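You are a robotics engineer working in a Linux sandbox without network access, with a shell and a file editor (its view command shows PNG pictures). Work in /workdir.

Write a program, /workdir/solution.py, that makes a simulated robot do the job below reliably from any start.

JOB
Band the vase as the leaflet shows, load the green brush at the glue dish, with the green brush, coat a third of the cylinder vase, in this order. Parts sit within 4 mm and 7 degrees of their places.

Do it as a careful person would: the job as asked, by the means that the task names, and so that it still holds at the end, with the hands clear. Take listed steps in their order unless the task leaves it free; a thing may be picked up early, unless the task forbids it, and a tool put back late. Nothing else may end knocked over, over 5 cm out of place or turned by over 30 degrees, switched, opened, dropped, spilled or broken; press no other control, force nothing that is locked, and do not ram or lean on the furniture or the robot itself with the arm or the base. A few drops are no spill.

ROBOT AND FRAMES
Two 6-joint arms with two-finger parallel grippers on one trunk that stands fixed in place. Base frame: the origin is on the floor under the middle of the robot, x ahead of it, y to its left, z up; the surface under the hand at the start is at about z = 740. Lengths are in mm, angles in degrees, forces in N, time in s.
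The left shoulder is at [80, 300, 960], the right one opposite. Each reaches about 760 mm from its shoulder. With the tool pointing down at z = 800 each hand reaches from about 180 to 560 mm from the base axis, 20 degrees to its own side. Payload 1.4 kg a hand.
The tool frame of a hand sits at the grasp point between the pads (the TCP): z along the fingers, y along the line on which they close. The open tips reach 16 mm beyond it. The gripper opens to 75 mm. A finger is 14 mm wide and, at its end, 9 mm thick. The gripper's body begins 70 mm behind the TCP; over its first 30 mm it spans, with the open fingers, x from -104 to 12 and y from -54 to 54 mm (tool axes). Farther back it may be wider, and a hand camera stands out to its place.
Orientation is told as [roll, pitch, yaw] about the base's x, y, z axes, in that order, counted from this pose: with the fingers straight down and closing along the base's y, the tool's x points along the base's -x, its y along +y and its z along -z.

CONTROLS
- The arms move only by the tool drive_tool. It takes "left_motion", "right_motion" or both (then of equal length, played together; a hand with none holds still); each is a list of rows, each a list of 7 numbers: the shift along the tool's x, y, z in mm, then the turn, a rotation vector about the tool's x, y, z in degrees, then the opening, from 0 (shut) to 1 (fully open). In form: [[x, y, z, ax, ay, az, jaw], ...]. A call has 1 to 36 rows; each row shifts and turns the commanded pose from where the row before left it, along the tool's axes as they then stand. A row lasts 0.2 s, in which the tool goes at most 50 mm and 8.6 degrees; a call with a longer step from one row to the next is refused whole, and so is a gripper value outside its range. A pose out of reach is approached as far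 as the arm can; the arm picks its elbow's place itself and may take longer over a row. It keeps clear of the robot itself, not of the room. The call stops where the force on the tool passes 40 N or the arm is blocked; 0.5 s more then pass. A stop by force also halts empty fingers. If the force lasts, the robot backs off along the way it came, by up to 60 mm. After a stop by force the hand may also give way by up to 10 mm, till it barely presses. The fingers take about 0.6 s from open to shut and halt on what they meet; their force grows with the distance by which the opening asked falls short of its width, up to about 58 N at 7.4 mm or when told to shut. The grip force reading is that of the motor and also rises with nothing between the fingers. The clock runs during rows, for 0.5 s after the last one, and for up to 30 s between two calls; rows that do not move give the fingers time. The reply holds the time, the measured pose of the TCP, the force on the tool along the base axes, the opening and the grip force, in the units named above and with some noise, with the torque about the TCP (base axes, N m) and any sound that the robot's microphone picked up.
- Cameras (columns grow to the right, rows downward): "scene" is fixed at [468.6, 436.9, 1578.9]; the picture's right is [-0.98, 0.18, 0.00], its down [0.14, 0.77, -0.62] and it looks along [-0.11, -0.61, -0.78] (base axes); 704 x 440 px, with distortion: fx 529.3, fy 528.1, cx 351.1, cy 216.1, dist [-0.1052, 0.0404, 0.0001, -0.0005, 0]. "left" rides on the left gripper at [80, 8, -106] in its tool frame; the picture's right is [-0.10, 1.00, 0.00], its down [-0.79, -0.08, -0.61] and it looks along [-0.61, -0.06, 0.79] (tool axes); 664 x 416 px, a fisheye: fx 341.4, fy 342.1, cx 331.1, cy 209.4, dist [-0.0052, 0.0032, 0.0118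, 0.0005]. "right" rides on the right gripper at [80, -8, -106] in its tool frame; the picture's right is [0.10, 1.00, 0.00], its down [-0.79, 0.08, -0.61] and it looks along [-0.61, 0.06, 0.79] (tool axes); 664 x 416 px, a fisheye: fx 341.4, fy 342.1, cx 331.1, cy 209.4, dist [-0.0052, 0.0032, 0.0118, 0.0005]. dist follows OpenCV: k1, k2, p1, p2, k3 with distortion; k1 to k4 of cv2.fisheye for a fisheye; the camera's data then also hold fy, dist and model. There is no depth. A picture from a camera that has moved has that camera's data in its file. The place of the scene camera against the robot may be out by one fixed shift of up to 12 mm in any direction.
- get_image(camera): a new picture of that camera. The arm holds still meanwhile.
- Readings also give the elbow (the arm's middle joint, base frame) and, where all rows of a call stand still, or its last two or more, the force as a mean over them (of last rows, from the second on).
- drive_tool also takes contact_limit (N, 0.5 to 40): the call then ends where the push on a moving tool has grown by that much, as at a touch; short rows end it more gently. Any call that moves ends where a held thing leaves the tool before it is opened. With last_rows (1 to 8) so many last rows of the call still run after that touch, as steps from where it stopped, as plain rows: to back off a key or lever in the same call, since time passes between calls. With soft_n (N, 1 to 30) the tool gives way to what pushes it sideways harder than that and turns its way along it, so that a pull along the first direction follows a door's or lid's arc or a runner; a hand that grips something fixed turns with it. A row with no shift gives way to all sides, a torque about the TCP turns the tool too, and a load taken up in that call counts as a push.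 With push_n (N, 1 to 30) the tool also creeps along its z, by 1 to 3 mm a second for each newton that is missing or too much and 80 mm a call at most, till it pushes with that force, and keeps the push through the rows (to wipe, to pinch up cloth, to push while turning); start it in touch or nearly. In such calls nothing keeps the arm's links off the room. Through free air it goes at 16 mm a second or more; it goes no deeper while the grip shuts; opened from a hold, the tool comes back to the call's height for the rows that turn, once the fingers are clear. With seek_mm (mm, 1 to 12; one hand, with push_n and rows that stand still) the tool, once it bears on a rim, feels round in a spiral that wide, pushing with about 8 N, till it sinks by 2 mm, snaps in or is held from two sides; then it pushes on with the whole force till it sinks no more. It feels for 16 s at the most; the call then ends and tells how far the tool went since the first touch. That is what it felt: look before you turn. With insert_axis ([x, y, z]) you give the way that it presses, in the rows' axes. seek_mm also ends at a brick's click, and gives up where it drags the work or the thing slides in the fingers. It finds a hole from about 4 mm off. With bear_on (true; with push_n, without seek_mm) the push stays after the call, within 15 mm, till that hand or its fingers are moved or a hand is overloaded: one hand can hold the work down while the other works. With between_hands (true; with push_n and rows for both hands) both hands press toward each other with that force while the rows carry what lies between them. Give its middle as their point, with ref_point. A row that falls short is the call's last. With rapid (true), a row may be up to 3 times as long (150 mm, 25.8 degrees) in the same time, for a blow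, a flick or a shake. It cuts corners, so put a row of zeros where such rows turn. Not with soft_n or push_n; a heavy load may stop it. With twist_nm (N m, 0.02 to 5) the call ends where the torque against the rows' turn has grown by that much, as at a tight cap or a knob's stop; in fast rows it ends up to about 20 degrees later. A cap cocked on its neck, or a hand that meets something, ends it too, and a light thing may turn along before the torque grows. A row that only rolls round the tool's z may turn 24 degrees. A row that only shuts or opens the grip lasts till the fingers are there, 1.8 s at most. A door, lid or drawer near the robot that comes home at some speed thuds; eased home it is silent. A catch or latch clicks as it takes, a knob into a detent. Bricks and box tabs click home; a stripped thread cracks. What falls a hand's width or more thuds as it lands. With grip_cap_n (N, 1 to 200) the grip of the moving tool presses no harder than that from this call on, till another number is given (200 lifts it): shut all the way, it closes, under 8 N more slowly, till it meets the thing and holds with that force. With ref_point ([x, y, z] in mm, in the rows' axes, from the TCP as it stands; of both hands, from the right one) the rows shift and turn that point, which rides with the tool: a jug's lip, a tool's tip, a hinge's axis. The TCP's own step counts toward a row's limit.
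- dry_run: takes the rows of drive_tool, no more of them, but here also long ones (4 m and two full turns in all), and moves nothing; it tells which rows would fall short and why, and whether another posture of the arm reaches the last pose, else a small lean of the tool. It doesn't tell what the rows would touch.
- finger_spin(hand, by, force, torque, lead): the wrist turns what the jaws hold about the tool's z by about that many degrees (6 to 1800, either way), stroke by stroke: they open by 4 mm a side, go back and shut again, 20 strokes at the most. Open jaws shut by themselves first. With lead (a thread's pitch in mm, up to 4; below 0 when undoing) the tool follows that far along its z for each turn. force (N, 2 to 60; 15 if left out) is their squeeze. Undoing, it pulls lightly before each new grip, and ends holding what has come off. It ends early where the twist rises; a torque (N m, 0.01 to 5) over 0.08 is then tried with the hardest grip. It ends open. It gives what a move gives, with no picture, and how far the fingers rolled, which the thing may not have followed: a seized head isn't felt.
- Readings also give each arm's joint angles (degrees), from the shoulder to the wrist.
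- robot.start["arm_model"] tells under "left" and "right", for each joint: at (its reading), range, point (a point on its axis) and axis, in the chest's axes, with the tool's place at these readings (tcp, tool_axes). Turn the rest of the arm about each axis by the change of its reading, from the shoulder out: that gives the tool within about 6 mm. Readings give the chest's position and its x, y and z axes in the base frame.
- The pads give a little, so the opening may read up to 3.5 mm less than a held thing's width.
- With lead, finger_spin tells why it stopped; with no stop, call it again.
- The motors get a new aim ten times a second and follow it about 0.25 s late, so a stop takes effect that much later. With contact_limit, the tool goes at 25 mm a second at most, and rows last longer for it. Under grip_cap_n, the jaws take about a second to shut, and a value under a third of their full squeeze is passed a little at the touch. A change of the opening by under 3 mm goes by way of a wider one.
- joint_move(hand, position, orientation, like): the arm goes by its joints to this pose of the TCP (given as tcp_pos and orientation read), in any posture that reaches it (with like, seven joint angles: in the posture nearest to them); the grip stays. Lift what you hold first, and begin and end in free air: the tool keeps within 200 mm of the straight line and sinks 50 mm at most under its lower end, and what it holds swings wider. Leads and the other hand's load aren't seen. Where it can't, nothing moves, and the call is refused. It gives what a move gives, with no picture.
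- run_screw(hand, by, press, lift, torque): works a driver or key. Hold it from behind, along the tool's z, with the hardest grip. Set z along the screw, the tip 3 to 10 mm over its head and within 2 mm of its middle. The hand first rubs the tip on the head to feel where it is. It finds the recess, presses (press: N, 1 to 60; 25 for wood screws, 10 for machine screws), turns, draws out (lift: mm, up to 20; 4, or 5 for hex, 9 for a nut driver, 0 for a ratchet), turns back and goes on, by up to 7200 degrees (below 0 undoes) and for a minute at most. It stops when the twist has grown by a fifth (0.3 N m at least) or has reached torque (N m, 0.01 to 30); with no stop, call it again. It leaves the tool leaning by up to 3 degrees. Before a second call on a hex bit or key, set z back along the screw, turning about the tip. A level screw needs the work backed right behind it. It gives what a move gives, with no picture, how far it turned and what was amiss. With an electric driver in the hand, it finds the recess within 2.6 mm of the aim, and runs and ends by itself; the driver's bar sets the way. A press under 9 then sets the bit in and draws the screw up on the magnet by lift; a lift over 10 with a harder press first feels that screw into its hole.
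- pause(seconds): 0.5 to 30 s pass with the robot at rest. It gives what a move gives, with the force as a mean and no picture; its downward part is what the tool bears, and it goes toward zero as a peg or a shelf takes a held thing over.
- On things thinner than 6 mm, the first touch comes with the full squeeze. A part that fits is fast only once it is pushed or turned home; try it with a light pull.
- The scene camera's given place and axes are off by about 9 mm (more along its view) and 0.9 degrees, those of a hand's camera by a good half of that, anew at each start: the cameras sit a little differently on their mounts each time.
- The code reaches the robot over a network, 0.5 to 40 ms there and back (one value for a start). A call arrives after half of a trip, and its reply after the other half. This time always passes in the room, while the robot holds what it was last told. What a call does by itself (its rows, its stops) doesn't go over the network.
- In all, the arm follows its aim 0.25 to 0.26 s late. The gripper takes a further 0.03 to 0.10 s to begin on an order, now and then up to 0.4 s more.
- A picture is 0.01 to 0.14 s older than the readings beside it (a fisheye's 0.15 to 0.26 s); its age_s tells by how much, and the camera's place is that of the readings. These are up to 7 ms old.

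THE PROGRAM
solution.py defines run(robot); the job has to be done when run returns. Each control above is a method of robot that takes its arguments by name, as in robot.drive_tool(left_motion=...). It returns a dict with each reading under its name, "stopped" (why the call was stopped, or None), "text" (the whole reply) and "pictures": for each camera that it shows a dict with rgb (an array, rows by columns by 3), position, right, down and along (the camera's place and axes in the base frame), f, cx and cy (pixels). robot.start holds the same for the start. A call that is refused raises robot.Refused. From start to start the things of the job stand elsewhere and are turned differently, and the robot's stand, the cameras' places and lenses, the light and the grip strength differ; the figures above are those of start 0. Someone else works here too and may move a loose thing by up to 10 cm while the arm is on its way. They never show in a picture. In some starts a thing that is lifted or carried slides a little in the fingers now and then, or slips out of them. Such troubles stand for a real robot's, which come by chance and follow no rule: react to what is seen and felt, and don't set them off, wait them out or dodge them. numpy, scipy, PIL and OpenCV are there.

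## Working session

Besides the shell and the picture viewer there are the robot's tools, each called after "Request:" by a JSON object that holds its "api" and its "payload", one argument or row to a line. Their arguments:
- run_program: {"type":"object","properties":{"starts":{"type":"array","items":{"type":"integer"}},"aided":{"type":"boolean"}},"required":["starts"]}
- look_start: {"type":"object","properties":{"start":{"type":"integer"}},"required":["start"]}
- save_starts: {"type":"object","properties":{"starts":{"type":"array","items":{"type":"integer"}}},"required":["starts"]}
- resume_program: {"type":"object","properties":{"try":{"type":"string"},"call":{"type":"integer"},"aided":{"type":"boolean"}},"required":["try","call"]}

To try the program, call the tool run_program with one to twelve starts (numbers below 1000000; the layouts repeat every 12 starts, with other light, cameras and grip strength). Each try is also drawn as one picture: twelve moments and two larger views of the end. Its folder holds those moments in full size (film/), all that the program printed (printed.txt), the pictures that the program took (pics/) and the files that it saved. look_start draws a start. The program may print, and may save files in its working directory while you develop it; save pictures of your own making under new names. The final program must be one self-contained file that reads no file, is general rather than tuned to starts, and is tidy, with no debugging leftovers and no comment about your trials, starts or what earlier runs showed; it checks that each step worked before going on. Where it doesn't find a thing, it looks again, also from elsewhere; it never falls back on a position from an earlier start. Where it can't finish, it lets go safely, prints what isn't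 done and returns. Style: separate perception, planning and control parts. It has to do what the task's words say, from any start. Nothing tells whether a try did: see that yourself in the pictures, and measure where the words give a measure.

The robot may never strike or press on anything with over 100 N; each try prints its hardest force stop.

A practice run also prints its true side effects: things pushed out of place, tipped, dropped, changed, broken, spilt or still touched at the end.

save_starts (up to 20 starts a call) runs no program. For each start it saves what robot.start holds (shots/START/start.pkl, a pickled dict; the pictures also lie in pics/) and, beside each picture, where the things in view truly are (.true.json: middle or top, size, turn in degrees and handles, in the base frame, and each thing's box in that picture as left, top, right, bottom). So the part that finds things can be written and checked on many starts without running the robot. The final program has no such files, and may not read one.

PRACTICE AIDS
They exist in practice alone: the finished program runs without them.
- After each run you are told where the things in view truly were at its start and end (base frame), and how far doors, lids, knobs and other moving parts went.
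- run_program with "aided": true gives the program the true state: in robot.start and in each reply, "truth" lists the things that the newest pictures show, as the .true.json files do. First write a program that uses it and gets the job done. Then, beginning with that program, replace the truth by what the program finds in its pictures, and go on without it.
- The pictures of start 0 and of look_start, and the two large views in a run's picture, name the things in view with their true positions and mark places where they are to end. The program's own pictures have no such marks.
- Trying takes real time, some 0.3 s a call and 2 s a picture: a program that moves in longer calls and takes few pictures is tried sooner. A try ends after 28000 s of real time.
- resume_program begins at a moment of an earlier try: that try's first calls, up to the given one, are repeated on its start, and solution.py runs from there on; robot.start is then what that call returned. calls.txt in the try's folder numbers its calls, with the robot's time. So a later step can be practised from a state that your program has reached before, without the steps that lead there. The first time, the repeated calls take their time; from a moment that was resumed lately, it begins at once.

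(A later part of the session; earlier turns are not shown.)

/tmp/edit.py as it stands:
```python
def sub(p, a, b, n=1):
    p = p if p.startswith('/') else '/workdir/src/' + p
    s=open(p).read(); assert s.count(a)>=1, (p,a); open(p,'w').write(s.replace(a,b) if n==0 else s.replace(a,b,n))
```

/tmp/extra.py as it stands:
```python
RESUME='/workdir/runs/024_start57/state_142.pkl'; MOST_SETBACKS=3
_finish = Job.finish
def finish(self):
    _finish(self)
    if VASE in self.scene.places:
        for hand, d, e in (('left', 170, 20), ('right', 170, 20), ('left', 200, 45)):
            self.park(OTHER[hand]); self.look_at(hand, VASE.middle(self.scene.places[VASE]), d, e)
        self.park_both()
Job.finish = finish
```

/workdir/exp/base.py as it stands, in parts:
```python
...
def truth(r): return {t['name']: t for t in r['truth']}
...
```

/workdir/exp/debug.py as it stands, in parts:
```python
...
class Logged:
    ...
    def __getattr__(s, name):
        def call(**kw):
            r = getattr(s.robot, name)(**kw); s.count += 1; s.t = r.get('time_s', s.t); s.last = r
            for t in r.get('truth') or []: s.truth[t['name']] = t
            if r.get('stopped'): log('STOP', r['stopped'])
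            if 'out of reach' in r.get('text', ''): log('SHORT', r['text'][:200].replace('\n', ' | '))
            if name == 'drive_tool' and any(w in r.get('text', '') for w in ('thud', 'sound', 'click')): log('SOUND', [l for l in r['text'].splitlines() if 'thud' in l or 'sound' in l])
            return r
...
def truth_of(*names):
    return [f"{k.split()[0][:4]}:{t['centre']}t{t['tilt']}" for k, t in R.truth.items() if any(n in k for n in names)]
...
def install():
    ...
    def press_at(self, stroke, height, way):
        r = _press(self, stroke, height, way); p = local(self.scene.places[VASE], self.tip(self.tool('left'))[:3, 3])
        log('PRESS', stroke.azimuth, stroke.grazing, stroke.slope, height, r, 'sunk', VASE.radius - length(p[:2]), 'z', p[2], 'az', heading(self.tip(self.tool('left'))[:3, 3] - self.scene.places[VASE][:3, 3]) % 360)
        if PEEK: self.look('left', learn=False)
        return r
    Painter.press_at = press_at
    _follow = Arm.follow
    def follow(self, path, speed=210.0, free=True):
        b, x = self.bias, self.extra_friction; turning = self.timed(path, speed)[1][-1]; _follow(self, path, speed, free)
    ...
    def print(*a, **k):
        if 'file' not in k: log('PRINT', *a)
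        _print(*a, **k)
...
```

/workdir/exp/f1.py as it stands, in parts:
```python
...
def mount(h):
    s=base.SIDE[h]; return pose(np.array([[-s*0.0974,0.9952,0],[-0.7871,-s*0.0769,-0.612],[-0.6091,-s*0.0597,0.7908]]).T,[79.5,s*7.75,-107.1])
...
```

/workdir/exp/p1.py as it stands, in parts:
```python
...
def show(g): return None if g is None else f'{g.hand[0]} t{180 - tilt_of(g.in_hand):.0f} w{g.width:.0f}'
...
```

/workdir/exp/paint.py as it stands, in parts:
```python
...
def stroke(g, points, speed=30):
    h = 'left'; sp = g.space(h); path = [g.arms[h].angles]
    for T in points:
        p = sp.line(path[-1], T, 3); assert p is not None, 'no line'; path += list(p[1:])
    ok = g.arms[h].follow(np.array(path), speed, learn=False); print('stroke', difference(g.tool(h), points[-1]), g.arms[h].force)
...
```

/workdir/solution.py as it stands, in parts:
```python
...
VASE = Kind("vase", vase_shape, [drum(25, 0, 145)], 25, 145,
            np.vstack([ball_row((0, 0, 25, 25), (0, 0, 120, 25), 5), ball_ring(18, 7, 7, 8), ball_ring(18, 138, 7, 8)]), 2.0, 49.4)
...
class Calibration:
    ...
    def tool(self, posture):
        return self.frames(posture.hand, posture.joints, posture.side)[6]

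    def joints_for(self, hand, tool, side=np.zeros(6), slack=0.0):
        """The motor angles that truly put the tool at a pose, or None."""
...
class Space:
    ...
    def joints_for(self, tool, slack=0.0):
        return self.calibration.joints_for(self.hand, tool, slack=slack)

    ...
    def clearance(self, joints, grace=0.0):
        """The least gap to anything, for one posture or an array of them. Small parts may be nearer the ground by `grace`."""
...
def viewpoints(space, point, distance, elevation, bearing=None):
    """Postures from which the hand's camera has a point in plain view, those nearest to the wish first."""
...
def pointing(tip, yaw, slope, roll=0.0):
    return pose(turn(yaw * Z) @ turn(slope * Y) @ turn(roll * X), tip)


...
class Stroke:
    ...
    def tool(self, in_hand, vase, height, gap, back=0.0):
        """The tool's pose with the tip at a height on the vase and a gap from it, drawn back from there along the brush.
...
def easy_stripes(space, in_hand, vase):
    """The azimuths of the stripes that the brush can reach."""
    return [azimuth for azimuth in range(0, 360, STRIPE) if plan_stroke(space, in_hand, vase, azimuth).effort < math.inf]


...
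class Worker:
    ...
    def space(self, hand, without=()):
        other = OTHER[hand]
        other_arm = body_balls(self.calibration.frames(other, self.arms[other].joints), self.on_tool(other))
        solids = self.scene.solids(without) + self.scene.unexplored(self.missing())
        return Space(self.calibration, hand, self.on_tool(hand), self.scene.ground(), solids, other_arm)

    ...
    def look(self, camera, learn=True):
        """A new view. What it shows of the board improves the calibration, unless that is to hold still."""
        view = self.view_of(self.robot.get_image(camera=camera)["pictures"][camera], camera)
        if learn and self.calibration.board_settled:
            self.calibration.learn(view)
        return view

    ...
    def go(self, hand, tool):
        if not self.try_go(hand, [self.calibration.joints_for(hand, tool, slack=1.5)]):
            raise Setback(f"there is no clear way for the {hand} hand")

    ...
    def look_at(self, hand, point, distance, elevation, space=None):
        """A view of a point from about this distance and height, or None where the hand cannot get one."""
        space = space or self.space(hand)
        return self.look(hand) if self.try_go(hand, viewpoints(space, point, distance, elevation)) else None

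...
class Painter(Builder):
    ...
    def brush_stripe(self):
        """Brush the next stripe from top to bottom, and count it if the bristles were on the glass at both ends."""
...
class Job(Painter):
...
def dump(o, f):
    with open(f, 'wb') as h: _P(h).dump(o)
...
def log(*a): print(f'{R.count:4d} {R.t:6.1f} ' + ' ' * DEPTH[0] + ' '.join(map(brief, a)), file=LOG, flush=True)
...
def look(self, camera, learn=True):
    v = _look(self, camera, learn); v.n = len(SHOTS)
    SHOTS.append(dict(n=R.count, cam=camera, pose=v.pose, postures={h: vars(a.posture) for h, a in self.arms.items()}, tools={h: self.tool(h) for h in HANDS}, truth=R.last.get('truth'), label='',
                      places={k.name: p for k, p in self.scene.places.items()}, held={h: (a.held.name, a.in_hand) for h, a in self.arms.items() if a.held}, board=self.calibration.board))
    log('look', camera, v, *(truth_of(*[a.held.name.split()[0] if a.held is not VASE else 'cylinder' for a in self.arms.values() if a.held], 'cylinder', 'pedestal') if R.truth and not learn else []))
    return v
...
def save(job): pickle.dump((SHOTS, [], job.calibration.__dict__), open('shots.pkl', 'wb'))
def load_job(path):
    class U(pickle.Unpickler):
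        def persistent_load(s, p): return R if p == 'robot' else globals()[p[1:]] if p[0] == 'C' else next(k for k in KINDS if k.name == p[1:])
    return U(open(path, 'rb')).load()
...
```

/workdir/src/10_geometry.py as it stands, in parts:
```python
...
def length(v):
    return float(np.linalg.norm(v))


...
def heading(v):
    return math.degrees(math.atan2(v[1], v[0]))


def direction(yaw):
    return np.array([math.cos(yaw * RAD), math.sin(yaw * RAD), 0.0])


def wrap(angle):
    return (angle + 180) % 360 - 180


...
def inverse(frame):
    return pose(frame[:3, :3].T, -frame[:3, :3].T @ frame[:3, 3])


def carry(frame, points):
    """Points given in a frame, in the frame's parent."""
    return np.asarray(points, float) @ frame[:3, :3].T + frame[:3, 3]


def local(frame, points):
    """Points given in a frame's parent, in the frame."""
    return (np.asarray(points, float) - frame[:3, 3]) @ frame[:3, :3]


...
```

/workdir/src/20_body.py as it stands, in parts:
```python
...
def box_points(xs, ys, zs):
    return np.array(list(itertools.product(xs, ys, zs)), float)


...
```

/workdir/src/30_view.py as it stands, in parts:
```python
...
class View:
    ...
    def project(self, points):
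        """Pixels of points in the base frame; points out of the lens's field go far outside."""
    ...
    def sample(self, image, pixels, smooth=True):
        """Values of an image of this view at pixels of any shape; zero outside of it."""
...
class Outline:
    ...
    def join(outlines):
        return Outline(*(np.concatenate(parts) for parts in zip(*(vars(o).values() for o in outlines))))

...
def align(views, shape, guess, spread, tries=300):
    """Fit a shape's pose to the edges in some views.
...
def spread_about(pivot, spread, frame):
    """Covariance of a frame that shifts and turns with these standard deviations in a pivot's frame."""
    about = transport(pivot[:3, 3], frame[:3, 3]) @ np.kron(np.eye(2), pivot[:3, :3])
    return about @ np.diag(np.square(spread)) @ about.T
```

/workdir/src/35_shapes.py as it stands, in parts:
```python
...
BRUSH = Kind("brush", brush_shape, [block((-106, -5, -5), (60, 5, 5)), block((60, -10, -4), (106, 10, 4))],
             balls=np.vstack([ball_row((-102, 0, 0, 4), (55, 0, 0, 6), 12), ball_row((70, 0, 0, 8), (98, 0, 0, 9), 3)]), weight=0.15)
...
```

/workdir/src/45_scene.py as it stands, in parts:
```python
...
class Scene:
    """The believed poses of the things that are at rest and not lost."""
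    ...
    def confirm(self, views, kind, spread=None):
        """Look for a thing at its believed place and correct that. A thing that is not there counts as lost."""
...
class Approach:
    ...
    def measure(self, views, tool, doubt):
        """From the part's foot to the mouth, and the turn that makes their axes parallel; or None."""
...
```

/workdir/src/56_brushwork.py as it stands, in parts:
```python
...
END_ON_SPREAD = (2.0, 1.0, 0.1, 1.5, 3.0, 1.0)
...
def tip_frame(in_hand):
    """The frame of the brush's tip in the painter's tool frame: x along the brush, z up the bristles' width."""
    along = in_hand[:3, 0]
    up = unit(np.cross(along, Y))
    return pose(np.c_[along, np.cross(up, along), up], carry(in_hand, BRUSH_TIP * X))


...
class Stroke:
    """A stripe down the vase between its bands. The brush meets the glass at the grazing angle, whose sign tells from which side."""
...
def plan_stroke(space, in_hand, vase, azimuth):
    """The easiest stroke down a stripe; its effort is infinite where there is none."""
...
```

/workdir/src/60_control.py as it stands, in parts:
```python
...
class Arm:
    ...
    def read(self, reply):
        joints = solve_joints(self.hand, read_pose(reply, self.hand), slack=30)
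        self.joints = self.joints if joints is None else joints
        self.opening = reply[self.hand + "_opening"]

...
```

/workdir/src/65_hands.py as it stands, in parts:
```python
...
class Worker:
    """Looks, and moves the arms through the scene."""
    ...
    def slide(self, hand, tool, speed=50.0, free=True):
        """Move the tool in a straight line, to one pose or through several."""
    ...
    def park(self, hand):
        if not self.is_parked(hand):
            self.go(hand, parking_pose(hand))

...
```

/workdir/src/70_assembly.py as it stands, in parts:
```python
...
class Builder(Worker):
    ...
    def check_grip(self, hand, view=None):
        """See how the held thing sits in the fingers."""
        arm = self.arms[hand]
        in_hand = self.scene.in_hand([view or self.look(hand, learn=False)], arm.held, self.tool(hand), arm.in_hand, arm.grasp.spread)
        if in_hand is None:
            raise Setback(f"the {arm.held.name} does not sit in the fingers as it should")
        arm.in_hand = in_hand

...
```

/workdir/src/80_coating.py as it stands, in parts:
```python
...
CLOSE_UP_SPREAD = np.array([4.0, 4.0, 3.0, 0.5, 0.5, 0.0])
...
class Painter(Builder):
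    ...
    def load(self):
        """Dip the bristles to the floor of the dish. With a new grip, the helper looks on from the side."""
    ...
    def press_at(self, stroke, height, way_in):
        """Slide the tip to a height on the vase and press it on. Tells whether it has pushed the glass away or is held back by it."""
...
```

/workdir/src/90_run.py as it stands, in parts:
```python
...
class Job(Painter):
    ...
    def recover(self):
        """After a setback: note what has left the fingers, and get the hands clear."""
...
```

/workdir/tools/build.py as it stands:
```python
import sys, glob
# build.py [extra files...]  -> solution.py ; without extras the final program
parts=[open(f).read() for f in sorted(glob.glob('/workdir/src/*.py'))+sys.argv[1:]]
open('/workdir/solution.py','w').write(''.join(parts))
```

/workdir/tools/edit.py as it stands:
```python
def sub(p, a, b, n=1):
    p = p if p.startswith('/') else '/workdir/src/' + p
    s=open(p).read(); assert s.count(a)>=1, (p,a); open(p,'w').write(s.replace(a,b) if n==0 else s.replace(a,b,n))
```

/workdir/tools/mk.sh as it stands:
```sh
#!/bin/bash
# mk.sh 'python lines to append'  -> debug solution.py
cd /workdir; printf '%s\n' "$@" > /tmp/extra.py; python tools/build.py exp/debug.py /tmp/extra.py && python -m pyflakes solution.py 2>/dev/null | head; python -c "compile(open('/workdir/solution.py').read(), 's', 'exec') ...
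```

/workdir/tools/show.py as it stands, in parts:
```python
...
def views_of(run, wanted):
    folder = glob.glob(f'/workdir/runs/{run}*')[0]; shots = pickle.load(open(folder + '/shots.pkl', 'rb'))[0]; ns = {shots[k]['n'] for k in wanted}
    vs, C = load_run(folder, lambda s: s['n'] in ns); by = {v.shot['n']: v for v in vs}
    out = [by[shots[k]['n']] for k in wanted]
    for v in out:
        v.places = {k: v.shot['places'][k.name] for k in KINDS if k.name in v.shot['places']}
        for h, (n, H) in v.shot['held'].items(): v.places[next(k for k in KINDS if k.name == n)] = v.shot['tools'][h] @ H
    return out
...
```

View /tmp/a.png

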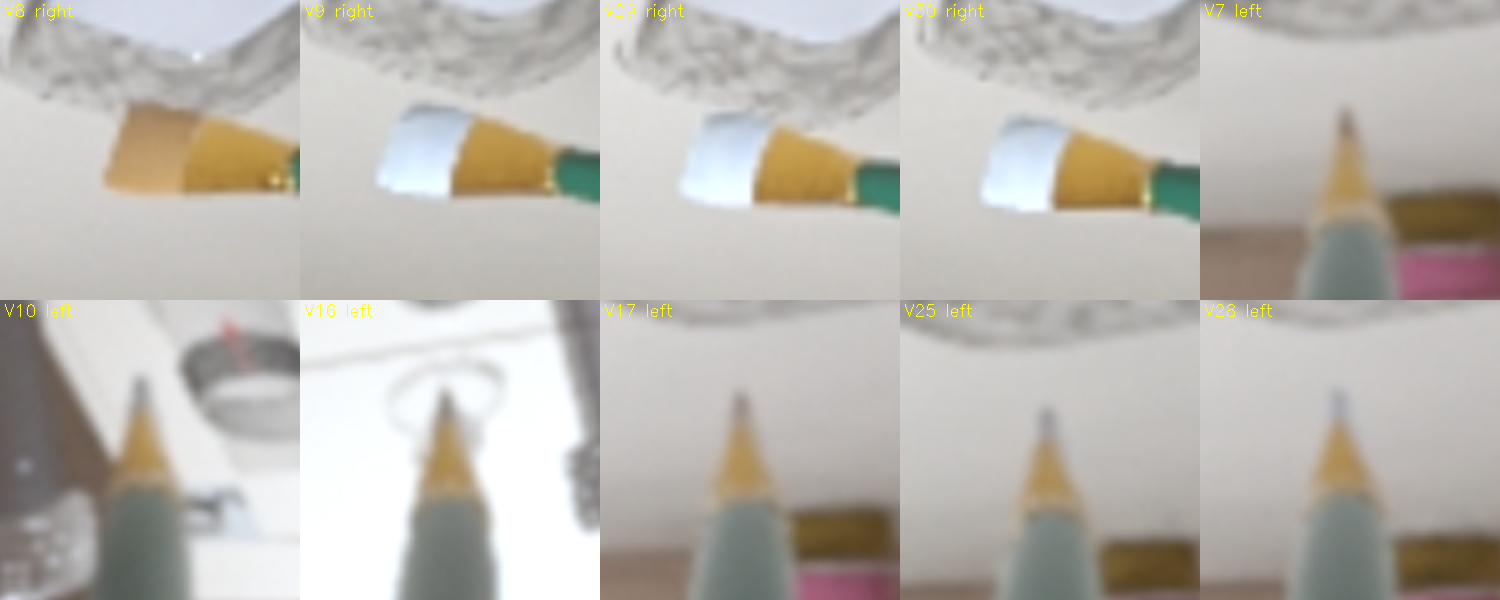

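```bash
cd /workdir && cat > /tmp/t6.py <<'EOF'
__name__='m'; exec(open('/workdir/tools/show.py').read())
S=Scene()
for n in [8,9,29,30]:
    v,=views_of('028',[n]); raw=cv2.imread(v.file)[...,::-1].astype(np.float32)
    m=align([v],BRUSH.shape,v.places[BRUSH],(5,5,5,2,2,2),1000); B=m.pose
    b=v.sample(raw,v.project(carry(B,box_points(range(87,102,2),(-4,-2,0,2,4),[0])))); f=v.sample(raw,v.project(carry(B,box_points(range(60,76,2),(-3,0,3),[0]))))
    t=v.sample(raw,v.project(carry(B,box_points(range(120,140,2),(-10,-5,0,5,10),[0]))))
    print(n,round(m.support,2),b.mean(0),f.mean(0),t.mean(0), b.mean(0)/t.mean(0))
for n in [6,7,10,11,12,13,14,15,16,17,18,19,20,21,22,23,24,25,26,27,28,31,32,33,34]:
    v,=views_of('028',[n]); raw=cv2.imread(v.file)[...,::-1].astype(np.float32)
    m=align([v],BRUSH.shape,v.places[BRUSH],spread_about(v.shot['tools']['left'],END_ON_SPREAD,v.places[BRUSH]),300); B=m.pose
    tip=tip_frame(inverse(v.shot['tools']['left'])@B); T=v.shot['tools']['left']@tip
    e=np.sign(local(T,v.eye)[2])
    b=v.sample(v.rgb,v.project(carry(T,box_points((-16,-12,-8),[0],[9*e])))).mean(0); bg=v.sample(v.rgb,v.project(carry(T,box_points((-16,-12,-8),[-7,7],[9*e])))).mean(0)
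    print(n,round(m.support,2),b,bg,'b-r',round((b[2]-b[0])/b.mean(),3), 'bg', round((bg[2]-bg[0])/bg.mean(),3))
EOF
python /tmp/t6.py
```

```text
8 0.69 [173.78 129.08  76.14] [170.91 121.6   44.33] [201.63 192.01 173.15] [0.86 0.67 0.44]
9 0.62 [193.25 203.28 207.13] [160.23 112.68  40.85] [196.25 186.4  168.02] [0.98 1.09 1.23]
29 0.59 [217.82 229.11 232.8 ] [180.39 127.67  46.74] [220.58 210.25 189.83] [0.99 1.09 1.23]
30 0.61 [190.03 199.87 203.53] [155.07 109.28  39.64] [186.31 177.36 159.79] [1.02 1.13 1.27]
6 0.67 [0.61 0.63 0.68] [0.58 0.61 0.66] b-r 0.105 bg 0.14
7 0.53 [0.71 0.66 0.62] [0.84 0.82 0.81] b-r -0.129 bg -0.04
10 0.54 [0.81 0.81 0.81] [0.77 0.76 0.75] b-r -0.004 bg -0.02
11 0.6 [0.86 0.86 0.87] [1.18 1.19 1.21] b-r 0.012 bg 0.028
12 0.73 [0.91 0.91 0.91] [1.05 1.06 1.06] b-r 0.006 bg 0.016
13 0.57 [0.78 0.76 0.76] [0.84 0.82 0.81] b-r -0.027 bg -0.026
14 0.53 [0.47 0.39 0.33] [0.45 0.37 0.32] b-r -0.332 bg -0.342
15 0.68 [0.92 0.91 0.91] [1.1  1.12 1.13] b-r -0.004 bg 0.02
16 0.77 [0.97 0.98 0.99] [1.02 1.04 1.05] b-r 0.017 bg 0.027
17 0.52 [0.75 0.72 0.71] [0.85 0.84 0.83] b-r -0.066 bg -0.032
18 0.79 [0.9  0.91 0.92] [1.03 1.04 1.04] b-r 0.02 bg 0.009
19 0.78 [0.98 0.99 1.  ] [1.14 1.15 1.17] b-r 0.013 bg 0.026
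20 0.64 [0.69 0.68 0.67] [1.04 1.03 1.02] b-r -0.032 bg -0.02
21 0.58 [0.76 0.76 0.75] [0.92 0.91 0.91] b-r -0.019 bg -0.016
22 0.7 [0.93 0.93 0.94] [1.07 1.08 1.09] b-r 0.014 bg 0.013
23 0.59 [0.87 0.88 0.89] [1.05 1.07 1.08] b-r 0.023 bg 0.036
24 0.66 [0.43 0.42 0.41] [1.   1.   1.01] b-r -0.038 bg 0.012
25 0.47 [0.72 0.71 0.7 ] [0.85 0.84 0.83] b-r -0.028 bg -0.03
26 0.56 [0.66 0.66 0.67] [0.69 0.68 0.68] b-r 0.015 bg -0.011
27 0.79 [0.9 0.9 0.9] [1.07 1.08 1.08] b-r 0.009 bg 0.016
28 0.45 [0.79 0.79 0.79] [0.86 0.84 0.83] b-r -0.005 bg -0.028
31 0.57 [0.71 0.71 0.71] [0.82 0.81 0.8 ] b-r -0.001 bg -0.029
32 0.57 [0.48 0.41 0.36] [0.4  0.34 0.31] b-r -0.288 bg -0.244
33 0.54 [0.59 0.56 0.57] [0.54 0.54 0.53] b-r -0.036 bg -0.02
34 0.63 [1.17 1.2  1.22] [1.21 1.24 1.27] b-r 0.042 bg 0.046
```

```bash
cd /workdir && head -3 runs/028_start57/calls.txt; sed -n '170,192p' runs/028_start57/calls.txt | cut -c1-120; wc -l runs/028_start57/calls.txt; grep -n "state saved" runs/028_start57/log.txt | head -5
cat > exp/x1.py <<'EOF'
def bristle_colour(job, view):
    m = align([view], BRUSH.shape, job.tool('left') @ job.arms['left'].in_hand, (6, 6, 6, 2, 2, 2), 1000); B = m.pose
    b = view.sample(view.rgb, view.project(carry(B, box_points(range(87, 102, 2), (-4, -2, 0, 2, 4), [0])))).mean(0)
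    f = view.sample(view.rgb, view.project(carry(B, box_points(range(60, 76, 2), (-3, 0, 3), [0])))).mean(0)
    log('COLOUR', view, m, np.round(b * 100), 'ferrule', np.round(f * 100), 'b/r', float(b[2] / b[0]) * 100)
def show(job, first=False):
    H = job.arms['left'].in_hand; tip = pointing((560, 80, 1000), -25, 20)
    job.go('left', tip @ inverse(tip_frame(H)))
    view = job.look_at('right', tip[:3, 3], 240, 15) if first else job.look('right', learn=False)
    bristle_colour(job, view)
def work(job):
    show(job, True)
    for group in ([96], [96, 96, 96], [60], [132], [168], [204], [24], [72, 108], [144, 180], [36, 48], [84, 120], [156, 192], [12, 216]):
        for az in group:
            job.coat.to_do = [az]; job.brush_stripe()
        show(job); save(job); dump(job, f'state_{R.count}.pkl')
Job.work = work
EOF
cat > /tmp/t7.py <<'EOF'
exec(open('/workdir/solution.py').read())
R=type('R',(),dict(count=0,t=0))()
job=load_job('/workdir/runs/028_start57/state_176.pkl')
H = job.arms['left'].in_hand; tip = pointing((560, 80, 1000), -25, 20); T=tip @ inverse(tip_frame(H)); q=job.calibration.joints_for('left',T); print(q, job.space('left').clearance(q))
job.arms['left'].joints=q
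v=next(viewpoints(job.space('right'),tip[:3,3],240,15)); job.arms['right'].joints=v; print(v, job.tool('right')[:3,3], (job.tool('right')@job.calibration.mount['right'])[:3,3])
print(easy_stripes(job.space('left'),H,job.scene.places[VASE]))
EOF
tools/mk.sh "RESUME='/workdir/runs/028_start57/state_176.pkl'" "$(cat exp/x1.py)"; cd /tmp && python /tmp/t7.py
```

```text
1 3.4 s drive_tool
2 5.9 s drive_tool
3 5.9 s get_image
170 353.9 s drive_tool
171 353.9 s get_image
172 357.0 s drive_tool
173 358.6 s drive_tool
174 360.7 s drive_tool
175 360.7 s get_image
176 365.5 s drive_tool
177 374.8 s drive_tool
178 374.8 s get_image
179 377.9 s drive_tool
180 381.1 s drive_tool
181 383.6 s drive_tool
182 387.6 s drive_tool
183 387.6 s get_image
184 390.6 s drive_tool
185 392.0 s drive_tool
186 395.1 s drive_tool
187 397.7 s drive_tool
188 401.5 s drive_tool
189 401.5 s get_image
190 404.8 s drive_tool
191 406.1 s drive_tool
192 409.2 s drive_tool
322 runs/028_start57/calls.txt
1: 142    0.0 == state saved
43: 166  343.9 == state saved
71: 176  365.5 == state saved
85: 181  383.6 == state saved
98: 187  397.7 == state saved
[-22.26  -9.89 115.41  20.12  90.66   4.51] 166.10397417361722
[38.41 21.72 70.48 34.3  89.22  0.54] [ 480.29   18.48 1066.67] [ 383.95  -66.   1071.45]
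[12, 24, 36, 48, 60, 72, 84, 96, 108, 132, 144, 156, 168, 180, 192, 204, 216, 228]
```

Request:
{"api": "resume_program", "payload": {
  "try": "028_start57",
  "call": 176,
  "aided": true
}}

```text
start 57: the program ran to its end; ended at 684 s after 142 calls; force stops 0; side effects: dressed brush is still touched; picture: runs/029_start57/film.png
truly, at the start (base frame, mm): glass pedestal middle [512.0, -98.0, 780.0], turned 177.0 degrees; cylinder vase middle [573.0, 2.0, 820.0], turned -138.0 degrees; wide rhinestone band middle [317.0, -116.0, 758.0], turned -41.0 degrees; lipped rhinestone band middle [392.0, -202.0, 756.0], turned -46.0 degrees; green brush middle [449.0, 5.0, 771.0], turned -138.0 degrees; glue dish middle [734.0, 169.0, 753.0], turned -82.0 degrees; vase project board middle [493.0, -62.0, 756.0], turned -138.0 degrees; vase leaflet middle [688.0, -264.0, 873.0], turned -145.0 degrees
truly, at the end (base frame, mm): glass pedestal middle [512.0, -99.0, 780.0], turned 178.0 degrees; cylinder vase middle [513.0, -98.0, 870.0], turned -155.0 degrees; wide rhinestone band middle [513.0, -98.0, 822.0], turned -60.0 degrees; lipped rhinestone band middle [513.0, -98.0, 938.0], turned -46.0 degrees; green brush middle [473.0, 126.0, 1041.0], turned -24.0 degrees; glue dish middle [735.0, 169.0, 753.0], turned -82.0 degrees; vase project board middle [494.0, -62.0, 756.0], turned -138.0 degrees; vase leaflet middle [688.0, -264.0, 873.0], turned -145.0 degrees
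sim time 684.1 calls 318 pics 34 cpu 22
```

```bash
cd /workdir; grep -E "PRESS|COLOUR|PRINT|Error|Setback" runs/029_start57/log.txt | cut -c1-190
```

```text
 179  372.7 COLOUR V0 M(<470.4,111.0,1039.0 t88.5 y-22> s0.59 n96) [ 97. 109. 124.] ferrule [82. 66. 33.] b/r 126.75
 182  379.2  PRESS 96 -36 8 120.00 True sunk 3.43 z 123.26 az 84.25
 183  382.4  PRESS 96 -36 8 44.00 True sunk -0.76 z 41.85 az 93.88
 186  388.3 COLOUR V2 M(<470.7,114.6,1039.4 t88.4 y-22> s0.58 n99) [ 98. 108. 122.] ferrule [86. 70. 35.] b/r 125.17
 190  396.3  PRESS 96 -36 8 120.00 True sunk 2.01 z 120.76 az 88.09
 191  399.5  PRESS 96 -36 8 44.00 True sunk -1.00 z 40.81 az 91.36
 196  409.0  PRESS 96 -36 8 120.00 True sunk 2.67 z 121.04 az 89.49
 197  412.2  PRESS 96 -36 8 44.00 True sunk -1.27 z 40.43 az 92.81
 202  421.6  PRESS 96 -36 8 120.00 True sunk 3.39 z 121.74 az 93.33
 203  424.8  PRESS 96 -36 8 44.00 True sunk -1.71 z 40.15 az 98.78
 206  430.7 COLOUR V6 M(<467.1,114.3,1035.3 t87.9 y-22> s0.56 n100) [ 98. 108. 123.] ferrule [85. 69. 34.] b/r 125.18
 209  436.9  PRESS 60 -25 8 120.00 True sunk 2.36 z 118.20 az 59.04
 210  440.1  PRESS 60 -25 8 44.00 True sunk 0.27 z 42.59 az 59.25
 213  445.8 COLOUR V8 M(<470.9,113.0,1039.1 t88.2 y-22> s0.59 n97) [100. 109. 122.] ferrule [84. 69. 35.] b/r 122.24
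 216  453.1  PRESS 132 50 8 120.00 True sunk 4.58 z 124.63 az 141.66
 217  456.2  PRESS 132 50 8 44.00 True sunk 0.03 z 46.96 az 147.31
 220  462.5 COLOUR V10 M(<469.6,108.2,1039.2 t87.9 y-23> s0.57 n99) [ 99. 107. 119.] ferrule [83. 68. 35.] b/r 119.65
 223  469.3  PRESS 168 25 8 120.00 True sunk 2.50 z 123.13 az 175.02
 224  472.4  PRESS 168 25 8 44.00 True sunk -0.42 z 43.29 az 176.66
 227  478.1 COLOUR V12 M(<470.6,111.9,1038.4 t87.2 y-23> s0.59 n96) [ 98. 106. 117.] ferrule [85. 69. 35.] b/r 119.77
 231  486.4  PRESS 204 25 8 120.00 True sunk 2.24 z 119.32 az 213.02
 232  489.5  PRESS 204 25 8 44.00 True sunk 0.46 z 46.32 az 211.63
 235  496.3 COLOUR V14 M(<476.6,110.7,1042.9 t87.0 y-23> s0.59 n99) [ 99. 103. 112.] ferrule [87. 71. 36.] b/r 113.49
 238  503.0  PRESS 24 -14 8 120.00 True sunk 1.80 z 121.53 az 18.80
 239  506.1  PRESS 24 -14 8 44.00 True sunk 1.88 z 50.35 az 19.34
 242  512.1 COLOUR V16 M(<468.3,111.1,1038.2 t86.9 y-23> s0.55 n99) [94. 89. 87.] ferrule [87. 71. 37.] b/r 92.38
 246  519.9  PRESS 72 -25 8 120.00 True sunk 6.83 z 122.25 az 70.36
 247  523.0  PRESS 72 -25 8 44.00 True sunk 0.49 z 45.28 az 68.02
 252  532.8  PRESS 108 -50 8 120.00 True sunk 3.74 z 119.81 az 107.29
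 253  536.0  PRESS 108 -50 8 44.00 True sunk -1.39 z 39.88 az 105.43
 256  542.2 COLOUR V19 M(<471.5,111.2,1036.1 t86.2 y-23> s0.56 n98) [94. 89. 88.] ferrule [86. 70. 35.] b/r 93.12
 259  549.3  PRESS 144 36 8 120.00 True sunk 2.45 z 121.87 az 150.38
 260  552.4  PRESS 144 36 8 44.00 True sunk 0.48 z 46.17 az 155.86
 265  562.9  PRESS 180 25 8 120.00 True sunk 3.37 z 122.72 az 186.53
 266  566.1  PRESS 180 25 8 44.00 True sunk -0.32 z 41.96 az 183.31
 269  571.8 COLOUR V22 M(<470.8,113.6,1038.9 t85.7 y-23> s0.57 n98) [95. 90. 88.] ferrule [88. 73. 38.] b/r 92.87
 272  578.2  PRESS 36 -25 8 120.00 True sunk 1.65 z 116.04 az 37.00
 273  581.3  PRESS 36 -25 8 44.00 True sunk 1.13 z 51.63 az 30.90
 278  590.8  PRESS 48 -25 8 120.00 True sunk 2.86 z 119.10 az 48.92
 279  594.0  PRESS 48 -25 8 44.00 True sunk 0.74 z 52.06 az 38.59
 282  599.3 COLOUR V25 M(<471.9,111.1,1041.6 t85.8 y-22> s0.57 n101) [96. 91. 90.] ferrule [87. 72. 37.] b/r 93.40
 287  607.9  PRESS 84 -25 8 120.00 True sunk 4.75 z 118.50 az 82.18
 288  611.0  PRESS 84 -25 8 44.00 True sunk -0.18 z 39.48 az 88.42
 291  617.6 COLOUR V27 M(<469.3,111.1,1035.0 t85.8 y-22> s0.55 n103) [96. 92. 90.] ferrule [85. 69. 34.] b/r 93.60
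 294  624.7  PRESS 156 25 8 120.00 True sunk 1.65 z 119.14 az 161.17
 295  627.9  PRESS 156 25 8 44.00 True sunk -0.24 z 45.09 az 168.02
 300  638.1  PRESS 192 14 8 120.00 True sunk 2.57 z 121.38 az 196.46
 301  641.3  PRESS 192 14 8 44.00 True sunk -0.71 z 41.21 az 192.82
 304  646.8 COLOUR V30 M(<472.8,111.6,1036.2 t85.1 y-23> s0.57 n102) [97. 92. 90.] ferrule [87. 71. 37.] b/r 93.52
 308  656.0  PRESS 12 -14 8 120.00 True sunk 4.64 z 118.65 az 23.76
 309  659.1  PRESS 12 -14 8 44.00 True sunk 2.83 z 43.79 az 18.95
 314  674.2  PRESS 216 14 8 120.00 True sunk 3.57 z 120.34 az 220.35
 315  677.4  PRESS 216 14 8 44.00 True sunk 1.11 z 48.29 az 219.50
 318  684.1 COLOUR V33 M(<474.8,110.1,1045.0 t85.5 y-23> s0.55 n105) [97. 92. 91.] ferrule [88. 74. 40.] b/r 93.13
```

```bash
cd /workdir
cat > /tmp/t6.py <<'EOF'
__name__='m'; exec(open('/workdir/tools/show.py').read())
for n in [0,2,6,8,10,12,14,16,19,22,33]:
    v,=views_of('029',[n]); raw=cv2.imread(v.file)[...,::-1].astype(np.float32)
    m=align([v],BRUSH.shape,v.places[BRUSH],(5,5,5,2,2,2),1000); B=m.pose
    b=v.sample(raw,v.project(carry(B,box_points(range(87,102,2),(-4,-2,0,2,4),[0])))); f=v.sample(raw,v.project(carry(B,box_points(range(60,76,2),(-3,0,3),[0]))))
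    t=v.sample(raw,v.project(carry(B,box_points(range(120,140,2),(-10,-5,0,5,10),[0]))))
    print(n,round(m.support,2),b.mean(0),f.mean(0),t.mean(0), b.mean(0)/t.mean(0), b.mean(0)/b.mean(0)[0])
EOF
python /tmp/t6.py; python tools/show.py 029 /tmp/a.png 4 36 0:brush:85:raw 2:brush:85:raw 6:brush:85:raw 8:brush:85:raw 10:brush:85:raw 12:brush:85:raw 14:brush:85:raw 16:brush:85:raw 19:brush:85:raw 33:brush:85:raw
```

```text
0 0.59 [190.   200.99 206.24] [160.42 122.13  54.37] [153.49 127.75 102.54] [1.24 1.57 2.01] [1.   1.06 1.09]
2 0.59 [186.23 194.98 198.96] [164.78 126.65  57.42] [151.74 126.1  101.67] [1.23 1.55 1.96] [1.   1.05 1.07]
6 0.56 [185.23 193.78 197.5 ] [160.32 123.1   55.52] [148.37 125.   101.76] [1.25 1.55 1.94] [1.   1.05 1.07]
8 0.59 [203.42 210.15 212.09] [170.91 132.49  61.44] [164.27 137.17 110.49] [1.24 1.53 1.92] [1.   1.03 1.04]
10 0.56 [202.36 206.21 206.5 ] [170.   131.5   61.57] [163.92 136.85 110.03] [1.23 1.51 1.88] [1.   1.02 1.02]
12 0.58 [180.2  183.77 184.14] [157.71 120.5   55.42] [143.77 120.11  96.75] [1.25 1.53 1.9 ] [1.   1.02 1.02]
14 0.59 [196.63 194.57 190.62] [173.16 133.98  62.39] [161.36 134.24 108.14] [1.22 1.45 1.76] [1.   0.99 0.97]
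16 0.56 [175.63 157.16 137.92] [164.08 126.93  59.51] [147.64 123.15  99.11] [1.19 1.28 1.39] [1.   0.89 0.79]
19 0.55 [181.52 162.35 142.71] [167.04 128.12  58.27] [152.26 128.44 104.5 ] [1.19 1.26 1.37] [1.   0.89 0.79]
22 0.58 [177.59 158.75 139.34] [164.32 128.35  60.97] [148.82 124.    99.78] [1.19 1.28 1.4 ] [1.   0.89 0.78]
33 0.56 [194.64 174.04 153.16] [176.93 139.26  68.11] [163.23 135.99 109.58] [1.19 1.28 1.4 ] [1.   0.89 0.79]
```

View /tmp/a.png

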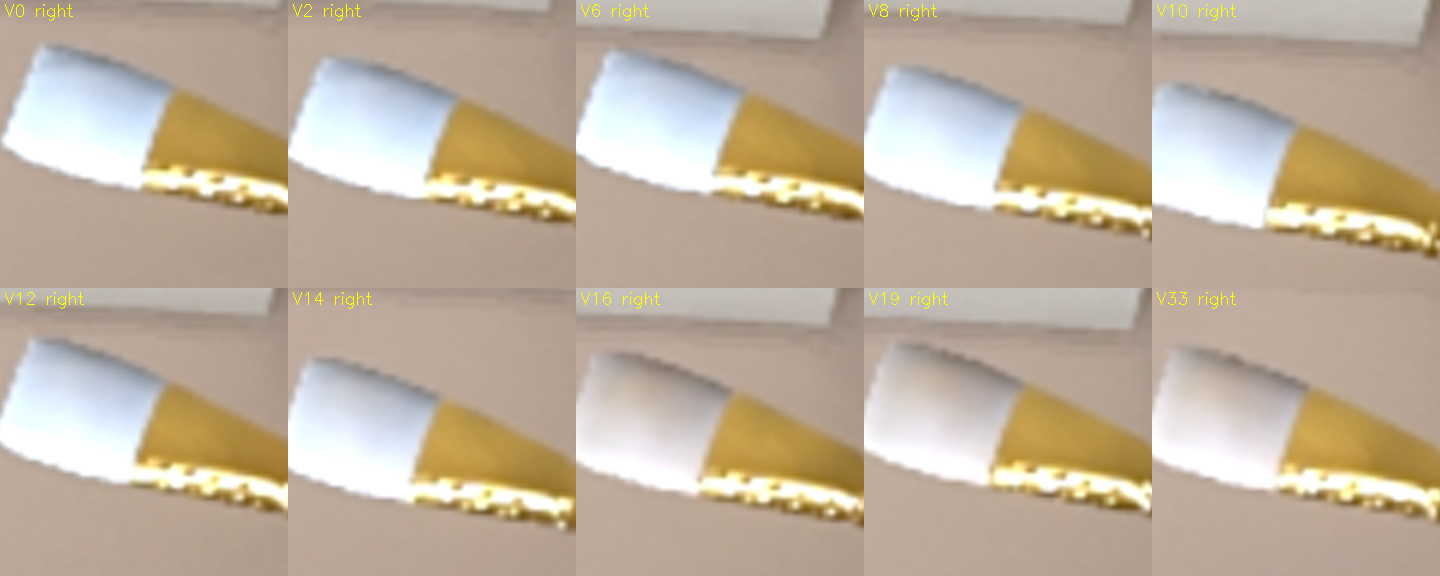

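```bash
cd /workdir && cat > exp/x1.py <<'EOF'
RAW = {}
_view_of = Worker.view_of
def view_of(self, picture, camera):
    v = _view_of(self, picture, camera); RAW['last'] = np.asarray(picture['rgb'], np.float32); return v
Worker.view_of = view_of
def bristle_colour(job, view, label):
    m = align([view], BRUSH.shape, job.tool('left') @ job.arms['left'].in_hand, (6, 6, 6, 2, 2, 2), 1000); B = m.pose
    b = view.sample(RAW['last'], view.project(carry(B, box_points(np.arange(86, 102, 1.), np.arange(-5, 5.1, 1), [0])))).mean(0)
    log('COLOUR', label, view, f's{m.support:.2f}', np.round(b), f'b/r {b[2] / b[0]:.4f} g/r {b[1] / b[0]:.4f}', *truth_of('cylinder'), [t['yaw'] for k, t in R.truth.items() if 'cylinder' in k])
def show(job, label='', first=False):
    H = job.arms['left'].in_hand; tip = pointing((560, 80, 1000), -25, 20)
    job.go('left', tip @ inverse(tip_frame(H)))
    view = job.look_at('right', tip[:3, 3], 240, 15) if first else job.look('right', learn=False)
    bristle_colour(job, view, label); save(job); dump(job, f'state_{R.count}.pkl')
def touch(job, stroke, heights, look=True):
    arm = job.arms['left']
    way_out = lambda h: stroke.way_out(arm.in_hand, job.scene.places[VASE], h)
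    job.go('left', way_out(heights[0])[-1])
    if look:
        view = job.look('left', learn=False); job.confirm([view], VASE, CLOSE_UP_SPREAD); job.check_grip('left', view)
    for k, h in enumerate(heights): job.press_at(stroke, h, way_out(h)[:1] if k == 0 else [])
    job.slide('left', way_out(heights[-1]), 70, free=False)
EOF
cat > exp/x2.py <<'EOF'
def work(job):
    show(job, 'full', True)
    for az in (50, 58, 66, 74, 82, 90, 98, 106):
        touch(job, Stroke(az, -25, 8), (120, 44), az in (50, 74, 98)); show(job, f'stripe{az}')
    for z in (120, 110, 100, 90, 80, 70, 60, 50, 42):
        touch(job, Stroke(195, 25, 8), (z,), z in (120, 80)); show(job, f'dab{z}')
    touch(job, Stroke(195, 25, 8), (120, 44)); show(job, f'stripe195')
    for az in (187, 179, 171, 163, 155):
        touch(job, Stroke(az, 25, 8), (120, 44), az in (171,)); show(job, f'stripe{az}')
Job.work = work
EOF
tools/mk.sh "RESUME='/workdir/runs/028_start57/state_176.pkl'" "$(cat exp/x1.py exp/x2.py)"
```

```text
(no output)
```

Request:
{"api": "resume_program", "payload": {
  "try": "028_start57",
  "call": 176,
  "aided": true
}}

```text
start 57: the program ran to its end; ended at 497 s after 57 calls; force stops 0; side effects: dressed brush is still touched; picture: runs/030_start57/film.png
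truly, at the start (base frame, mm): glass pedestal middle [512.0, -98.0, 780.0], turned 177.0 degrees; cylinder vase middle [573.0, 2.0, 820.0], turned -138.0 degrees; wide rhinestone band middle [317.0, -116.0, 758.0], turned -41.0 degrees; lipped rhinestone band middle [392.0, -202.0, 756.0], turned -46.0 degrees; green brush middle [449.0, 5.0, 771.0], turned -138.0 degrees; glue dish middle [734.0, 169.0, 753.0], turned -82.0 degrees; vase project board middle [493.0, -62.0, 756.0], turned -138.0 degrees; vase leaflet middle [688.0, -264.0, 873.0], turned -145.0 degrees
truly, at the end (base frame, mm): glass pedestal middle [512.0, -99.0, 780.0], turned 178.0 degrees; cylinder vase middle [512.0, -99.0, 870.0], turned -148.0 degrees; wide rhinestone band middle [512.0, -100.0, 822.0], turned -60.0 degrees; lipped rhinestone band middle [512.0, -100.0, 938.0], turned -42.0 degrees; green brush middle [371.0, -40.0, 864.0], turned -6.0 degrees; glue dish middle [735.0, 169.0, 753.0], turned -82.0 degrees; vase project board middle [494.0, -62.0, 756.0], turned -138.0 degrees; vase leaflet middle [688.0, -264.0, 873.0], turned -145.0 degrees
.py", line 2635, in follow
    b, x = self.bias, self.extra_friction; turning = self.timed(path, speed)[1][-1]; _follow(self, path, speed, free)
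                                                                                     ~~~~~~~^^^^^^^^^^^^^^^^^^^^^^^^^
  File "solution.py", line 1901, in follow
    self.play([take_up, *commands, commands[-1], goal + self.offset(goal) + RESTING_LEAD * friction[-1] * self.side])
    ~~~~~~~~~^^^^^^^^^^^^^^^^^^^^^^^^^^^^^^^^^^^^^^^^^^^^^^^^^^^^^^^^^^^^^^^^^^^^^^^^^^^^^^^^^^^^^^^^^^^^^^^^^^^^^^^^
  File "solution.py", line 1868, in play
    raise Setback(f"a move of the {self.hand} arm fell short")
<run_path>.Setback: a move of the left arm fell short

sim time 496.8 calls 233 pics 11 cpu 7
```

```bash
cd /workdir; grep -E "PRESS|COLOUR|PRINT|Error|Setback" runs/030_start57/log.txt | cut -c1-190
```

```text
 180  373.6 COLOUR full V0 s0.59 [189. 200. 206.] b/r 1.0890 g/r 1.0600 cyli:[513.0, -98.0, 870.0]t0 (-147.00)
 183  379.6 PRESS 50 -25 8 120 True sunk 2.16 z 121.26 az 43.60
 184  382.8 PRESS 50 -25 8 44 True sunk 1.94 z 42.94 az 49.59
 187  388.1 COLOUR stripe50 V2 s0.57 [195. 205. 209.] b/r 1.0695 g/r 1.0477 cyli:[512.0, -99.0, 870.0]t0 (-147.00)
 189  393.8 PRESS 58 -25 8 120 True sunk 1.66 z 118.11 az 53.19
 190  397.0 PRESS 58 -25 8 44 True sunk 3.11 z 42.35 az 60.07
 193  402.5 COLOUR stripe58 V3 s0.56 [193. 202. 206.] b/r 1.0675 g/r 1.0467 cyli:[512.0, -99.0, 870.0]t0 (-147.00)
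 195  408.4 PRESS 66 -25 8 120 True sunk 2.34 z 120.87 az 60.20
 196  411.5 PRESS 66 -25 8 44 True sunk 3.62 z 42.60 az 65.31
 199  417.2 COLOUR stripe66 V4 s0.56 [195. 204. 208.] b/r 1.0674 g/r 1.0471 cyli:[512.0, -99.0, 870.0]t0 (-147.00)
 202  423.4 PRESS 74 -25 8 120 True sunk -1.37 z 114.17 az 72.17
 203  426.4 PRESS 74 -25 8 44 True sunk 0.26 z 39.63 az 74.44
 206  432.3 COLOUR stripe74 V6 s0.56 [186. 192. 194.] b/r 1.0478 g/r 1.0354 cyli:[512.0, -99.0, 870.0]t0 (-147.00)
 209  439.5 PRESS 82 -25 8 120 True sunk 3.62 z 120.77 az 77.53
 210  442.6 PRESS 82 -25 8 44 True sunk 0.49 z 39.80 az 79.95
 213  448.6 COLOUR stripe82 V7 s0.57 [202. 209. 212.] b/r 1.0467 g/r 1.0351 cyli:[512.0, -99.0, 870.0]t0 (-148.00)
 215  455.3 PRESS 90 -25 8 120 True sunk 1.56 z 121.33 az 81.95
 216  458.5 PRESS 90 -25 8 44 True sunk 1.50 z 41.73 az 83.48
 219  465.3 COLOUR stripe90 V8 s0.56 [189. 195. 197.] b/r 1.0462 g/r 1.0338 cyli:[512.0, -99.0, 870.0]t0 (-147.00)
 223  473.2 PRESS 98 -25 8 120 True sunk 1.98 z 121.32 az 93.33
 224  476.4 PRESS 98 -25 8 44 True sunk -2.03 z 41.54 az 95.59
 227  482.6 COLOUR stripe98 V10 s0.54 [174. 177. 178.] b/r 1.0242 g/r 1.0207 cyli:[512.0, -99.0, 870.0]t0 (-148.00)
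 230  490.9 PRESS 106 -25 8 120 True sunk 2.75 z 123.00 az 95.66
 231  494.1 PRESS 106 -25 8 44 True sunk -1.87 z 44.06 az 96.81
    raise Setback(f"a move of the {self.hand} arm fell short")
<run_path>.Setback: a move of the left arm fell short
```

```bash
cd /workdir && grep -B8 -A3 "SHORT" runs/030_start57/log.txt | cut -c1-330; tail -2 runs/030_start57/moves.jsonl
```

```text
 227  482.6 look right V10 glas:[512.0, -99.0, 780.0]t0 cyli:[512.0, -99.0, 870.0]t0 gree:[469.0, 128.0, 1034.0]t87
 227  482.6 COLOUR stripe98 V10 s0.54 [174. 177. 178.] b/r 1.0242 g/r 1.0207 cyli:[512.0, -99.0, 870.0]t0 (-148.00)
 228  486.7 go left <301.5,-39.1,947.4 t69.9 y-168> = None err [-2.1   1.67 -4.12  0.67  0.38 -0.41] q [-70.   8. 128.  -6.  35. -36.]
 229  489.6 slide left (<347.7,-53.8,941.2 t69.9 y-168> <351.4,-68.1,941.2 t69.9 y-168>) 40 = None err [ 1.55  2.01  1.82  0.16 -0.45  0.77] q [-64.  18. 118. -10.  38. -31.]
 230  490.9 slide left (<351.0,-70.8,941.4 t69.9 y-168>) 40 = None err [ 2.57  3.05  1.71  0.25 -0.45  0.82] q [-64.  18. 118. -10.  38. -31.]
 230  490.9 PRESS 106 -25 8 120 True sunk 2.75 z 123.00 az 95.66
 231  494.1 slide left (<350.1,-72.0,865.5 t69.9 y-168>) 40 = None err [ 2.21  6.78 -0.98  1.   -0.43  1.53] q [-64.  29. 123. -25.  37. -31.]
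 231  494.1 PRESS 106 -25 8 44 True sunk -1.87 z 44.06 az 96.81
 232  496.1  SHORT time_s: 496.1 | left_tcp_pos: [325.5, -28.6, 862.8] | left_orientation: [-3.7, -69.0, -2.6] | left_wrist_force: [1.7, -1.4, -2.2] | left_torque: [-0.01, -0.11, -0.04] | left_opening: 7.7 | left_finger_force: 53.3
 233  496.8 Traceback (most recent call last):
  File "solution.py", line 2671, in run
    job.work()
{"n": 230, "hand": "left", "speed": 40, "free": false, "held": "brush", "start": [-63.907, 17.758, 118.138, -10.124, 38.34, -30.494], "goal": [-64.181, 18.206, 117.62, -9.857, 39.017, -30.701], "got": [-64.087, 18.16, 117.569, -9.741, 38.335, -30.725], "side": [-1.0, 1.0, -1.0, 1.0, 1.0, -1.0], "turning": [-0.878, 0.978, -0.989, 0.871, 0.998, -0.777], "bias": [-0.057, -0.077, -0.576, 0.192, -0.348, 0.106], "extra": [-0.057, -0.045, 0.148, 0.466, 0.345, 0.147], "command": [-64.47, 18.456, 116.719, -9.431, 38.973, -31.044]}
{"n": 231, "hand": "left", "speed": 40, "free": false, "held": "brush", "start": [-63.952, 18.12, 117.569, -9.811, 38.24, -30.525], "goal": [-64.497, 29.182, 122.837, -25.94, 38.75, -30.966], "got": [-64.455, 29.277, 122.964, -25.38, 37.26, -31.255], "side": [-1.0, 1.0, 1.0, -1.0, 1.0, -1.0], "turning": [-0.991, 1.0, 1.0, -1.0, 0.988, -0.975], "bias": [-0.057, -0.077, -0.576, 0.192, -0.348, 0.106], "extra": [-0.057, -0.045, 0.148, 0.466, 0.345, 0.147], "command": [-64.786, 29.454, 122.51, -26.263, 38.706, -31.309]}
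```

```bash
cd /workdir && python - <<'EOF'
exec(open('/workdir/tools/edit.py').read())
import re
s=open('/workdir/exp/debug.py').read()
s=s.replace("log('SHORT', r['text'][:200].replace('\\n', ' | '))","log('SHORT', ' | '.join(l for l in r['text'].splitlines() if not l.startswith(('left_', 'right_', 'chest'))))")
s=s.replace("""        if PEEK: self.look('left', learn=False)
""","""        if PEEK:
            self.look('left', learn=False); b, v = (next(t for k, t in R.truth.items() if n in k) for n in ('green', 'cylinder'))
            along = self.tip(self.tool('left'))[:3, 0]; tip = np.array(b['centre']) + 106 * (direction(b['yaw']) * length(along[:2]) + along[2] * Z) - v['centre']
            log('TRUE', f"az {heading(tip) % 360:.0f} r {length(tip[:2]):.1f} z {tip[2] + 72.5:.0f} vase yaw {v['yaw']} tilt {v['tilt']} own az {(heading(tip) - v['yaw']) % 360:.0f} graze {wrap(b['yaw'] - heading(tip)):.0f}")
""")
open('/workdir/exp/debug.py','w').write(s)
s=open('/workdir/exp/x1.py').read()
s=s.replace("    log('COLOUR'","    RAW['br'] = b[2] / b[0]\n    log('COLOUR'")
open('/workdir/exp/x1.py','w').write(s)
EOF
cat > exp/x2.py <<'EOF'
def planned(job, az): return plan_stroke(job.space('left'), job.arms['left'].in_hand, job.scene.places[VASE], az)
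def topped_up(job):
    if RAW['br'] < 0.93: job.park('right'); job.measured_grip = job.arms['left'].in_hand; job.load(); show(job, 'dipped', True)
def attempt(job, stroke, heights, look, label):
    try:
        touch(job, stroke, heights, look); show(job, label); topped_up(job)
    except Setback as e:
        log('PRINT', str(e)); job.recover()
def work(job):
    show(job, 'now')
    s = planned(job, 137)
    for z in (120, 111, 102, 93, 84, 75, 66, 57, 48, 41): attempt(job, s, (z,), z in (120, 84), f'dab{z}')
    attempt(job, s, (120, 44), True, 'stripe')
    for k, az in enumerate(range(146, 238, 7)): attempt(job, planned(job, az), (120, 44), k % 3 == 0, f'stripe{az}')
Job.work = work
EOF
tools/mk.sh "RESUME='/workdir/runs/030_start57/state_227.pkl'; PEEK=True" "$(cat exp/x1.py exp/x2.py)"
```

```text
(no output)
```

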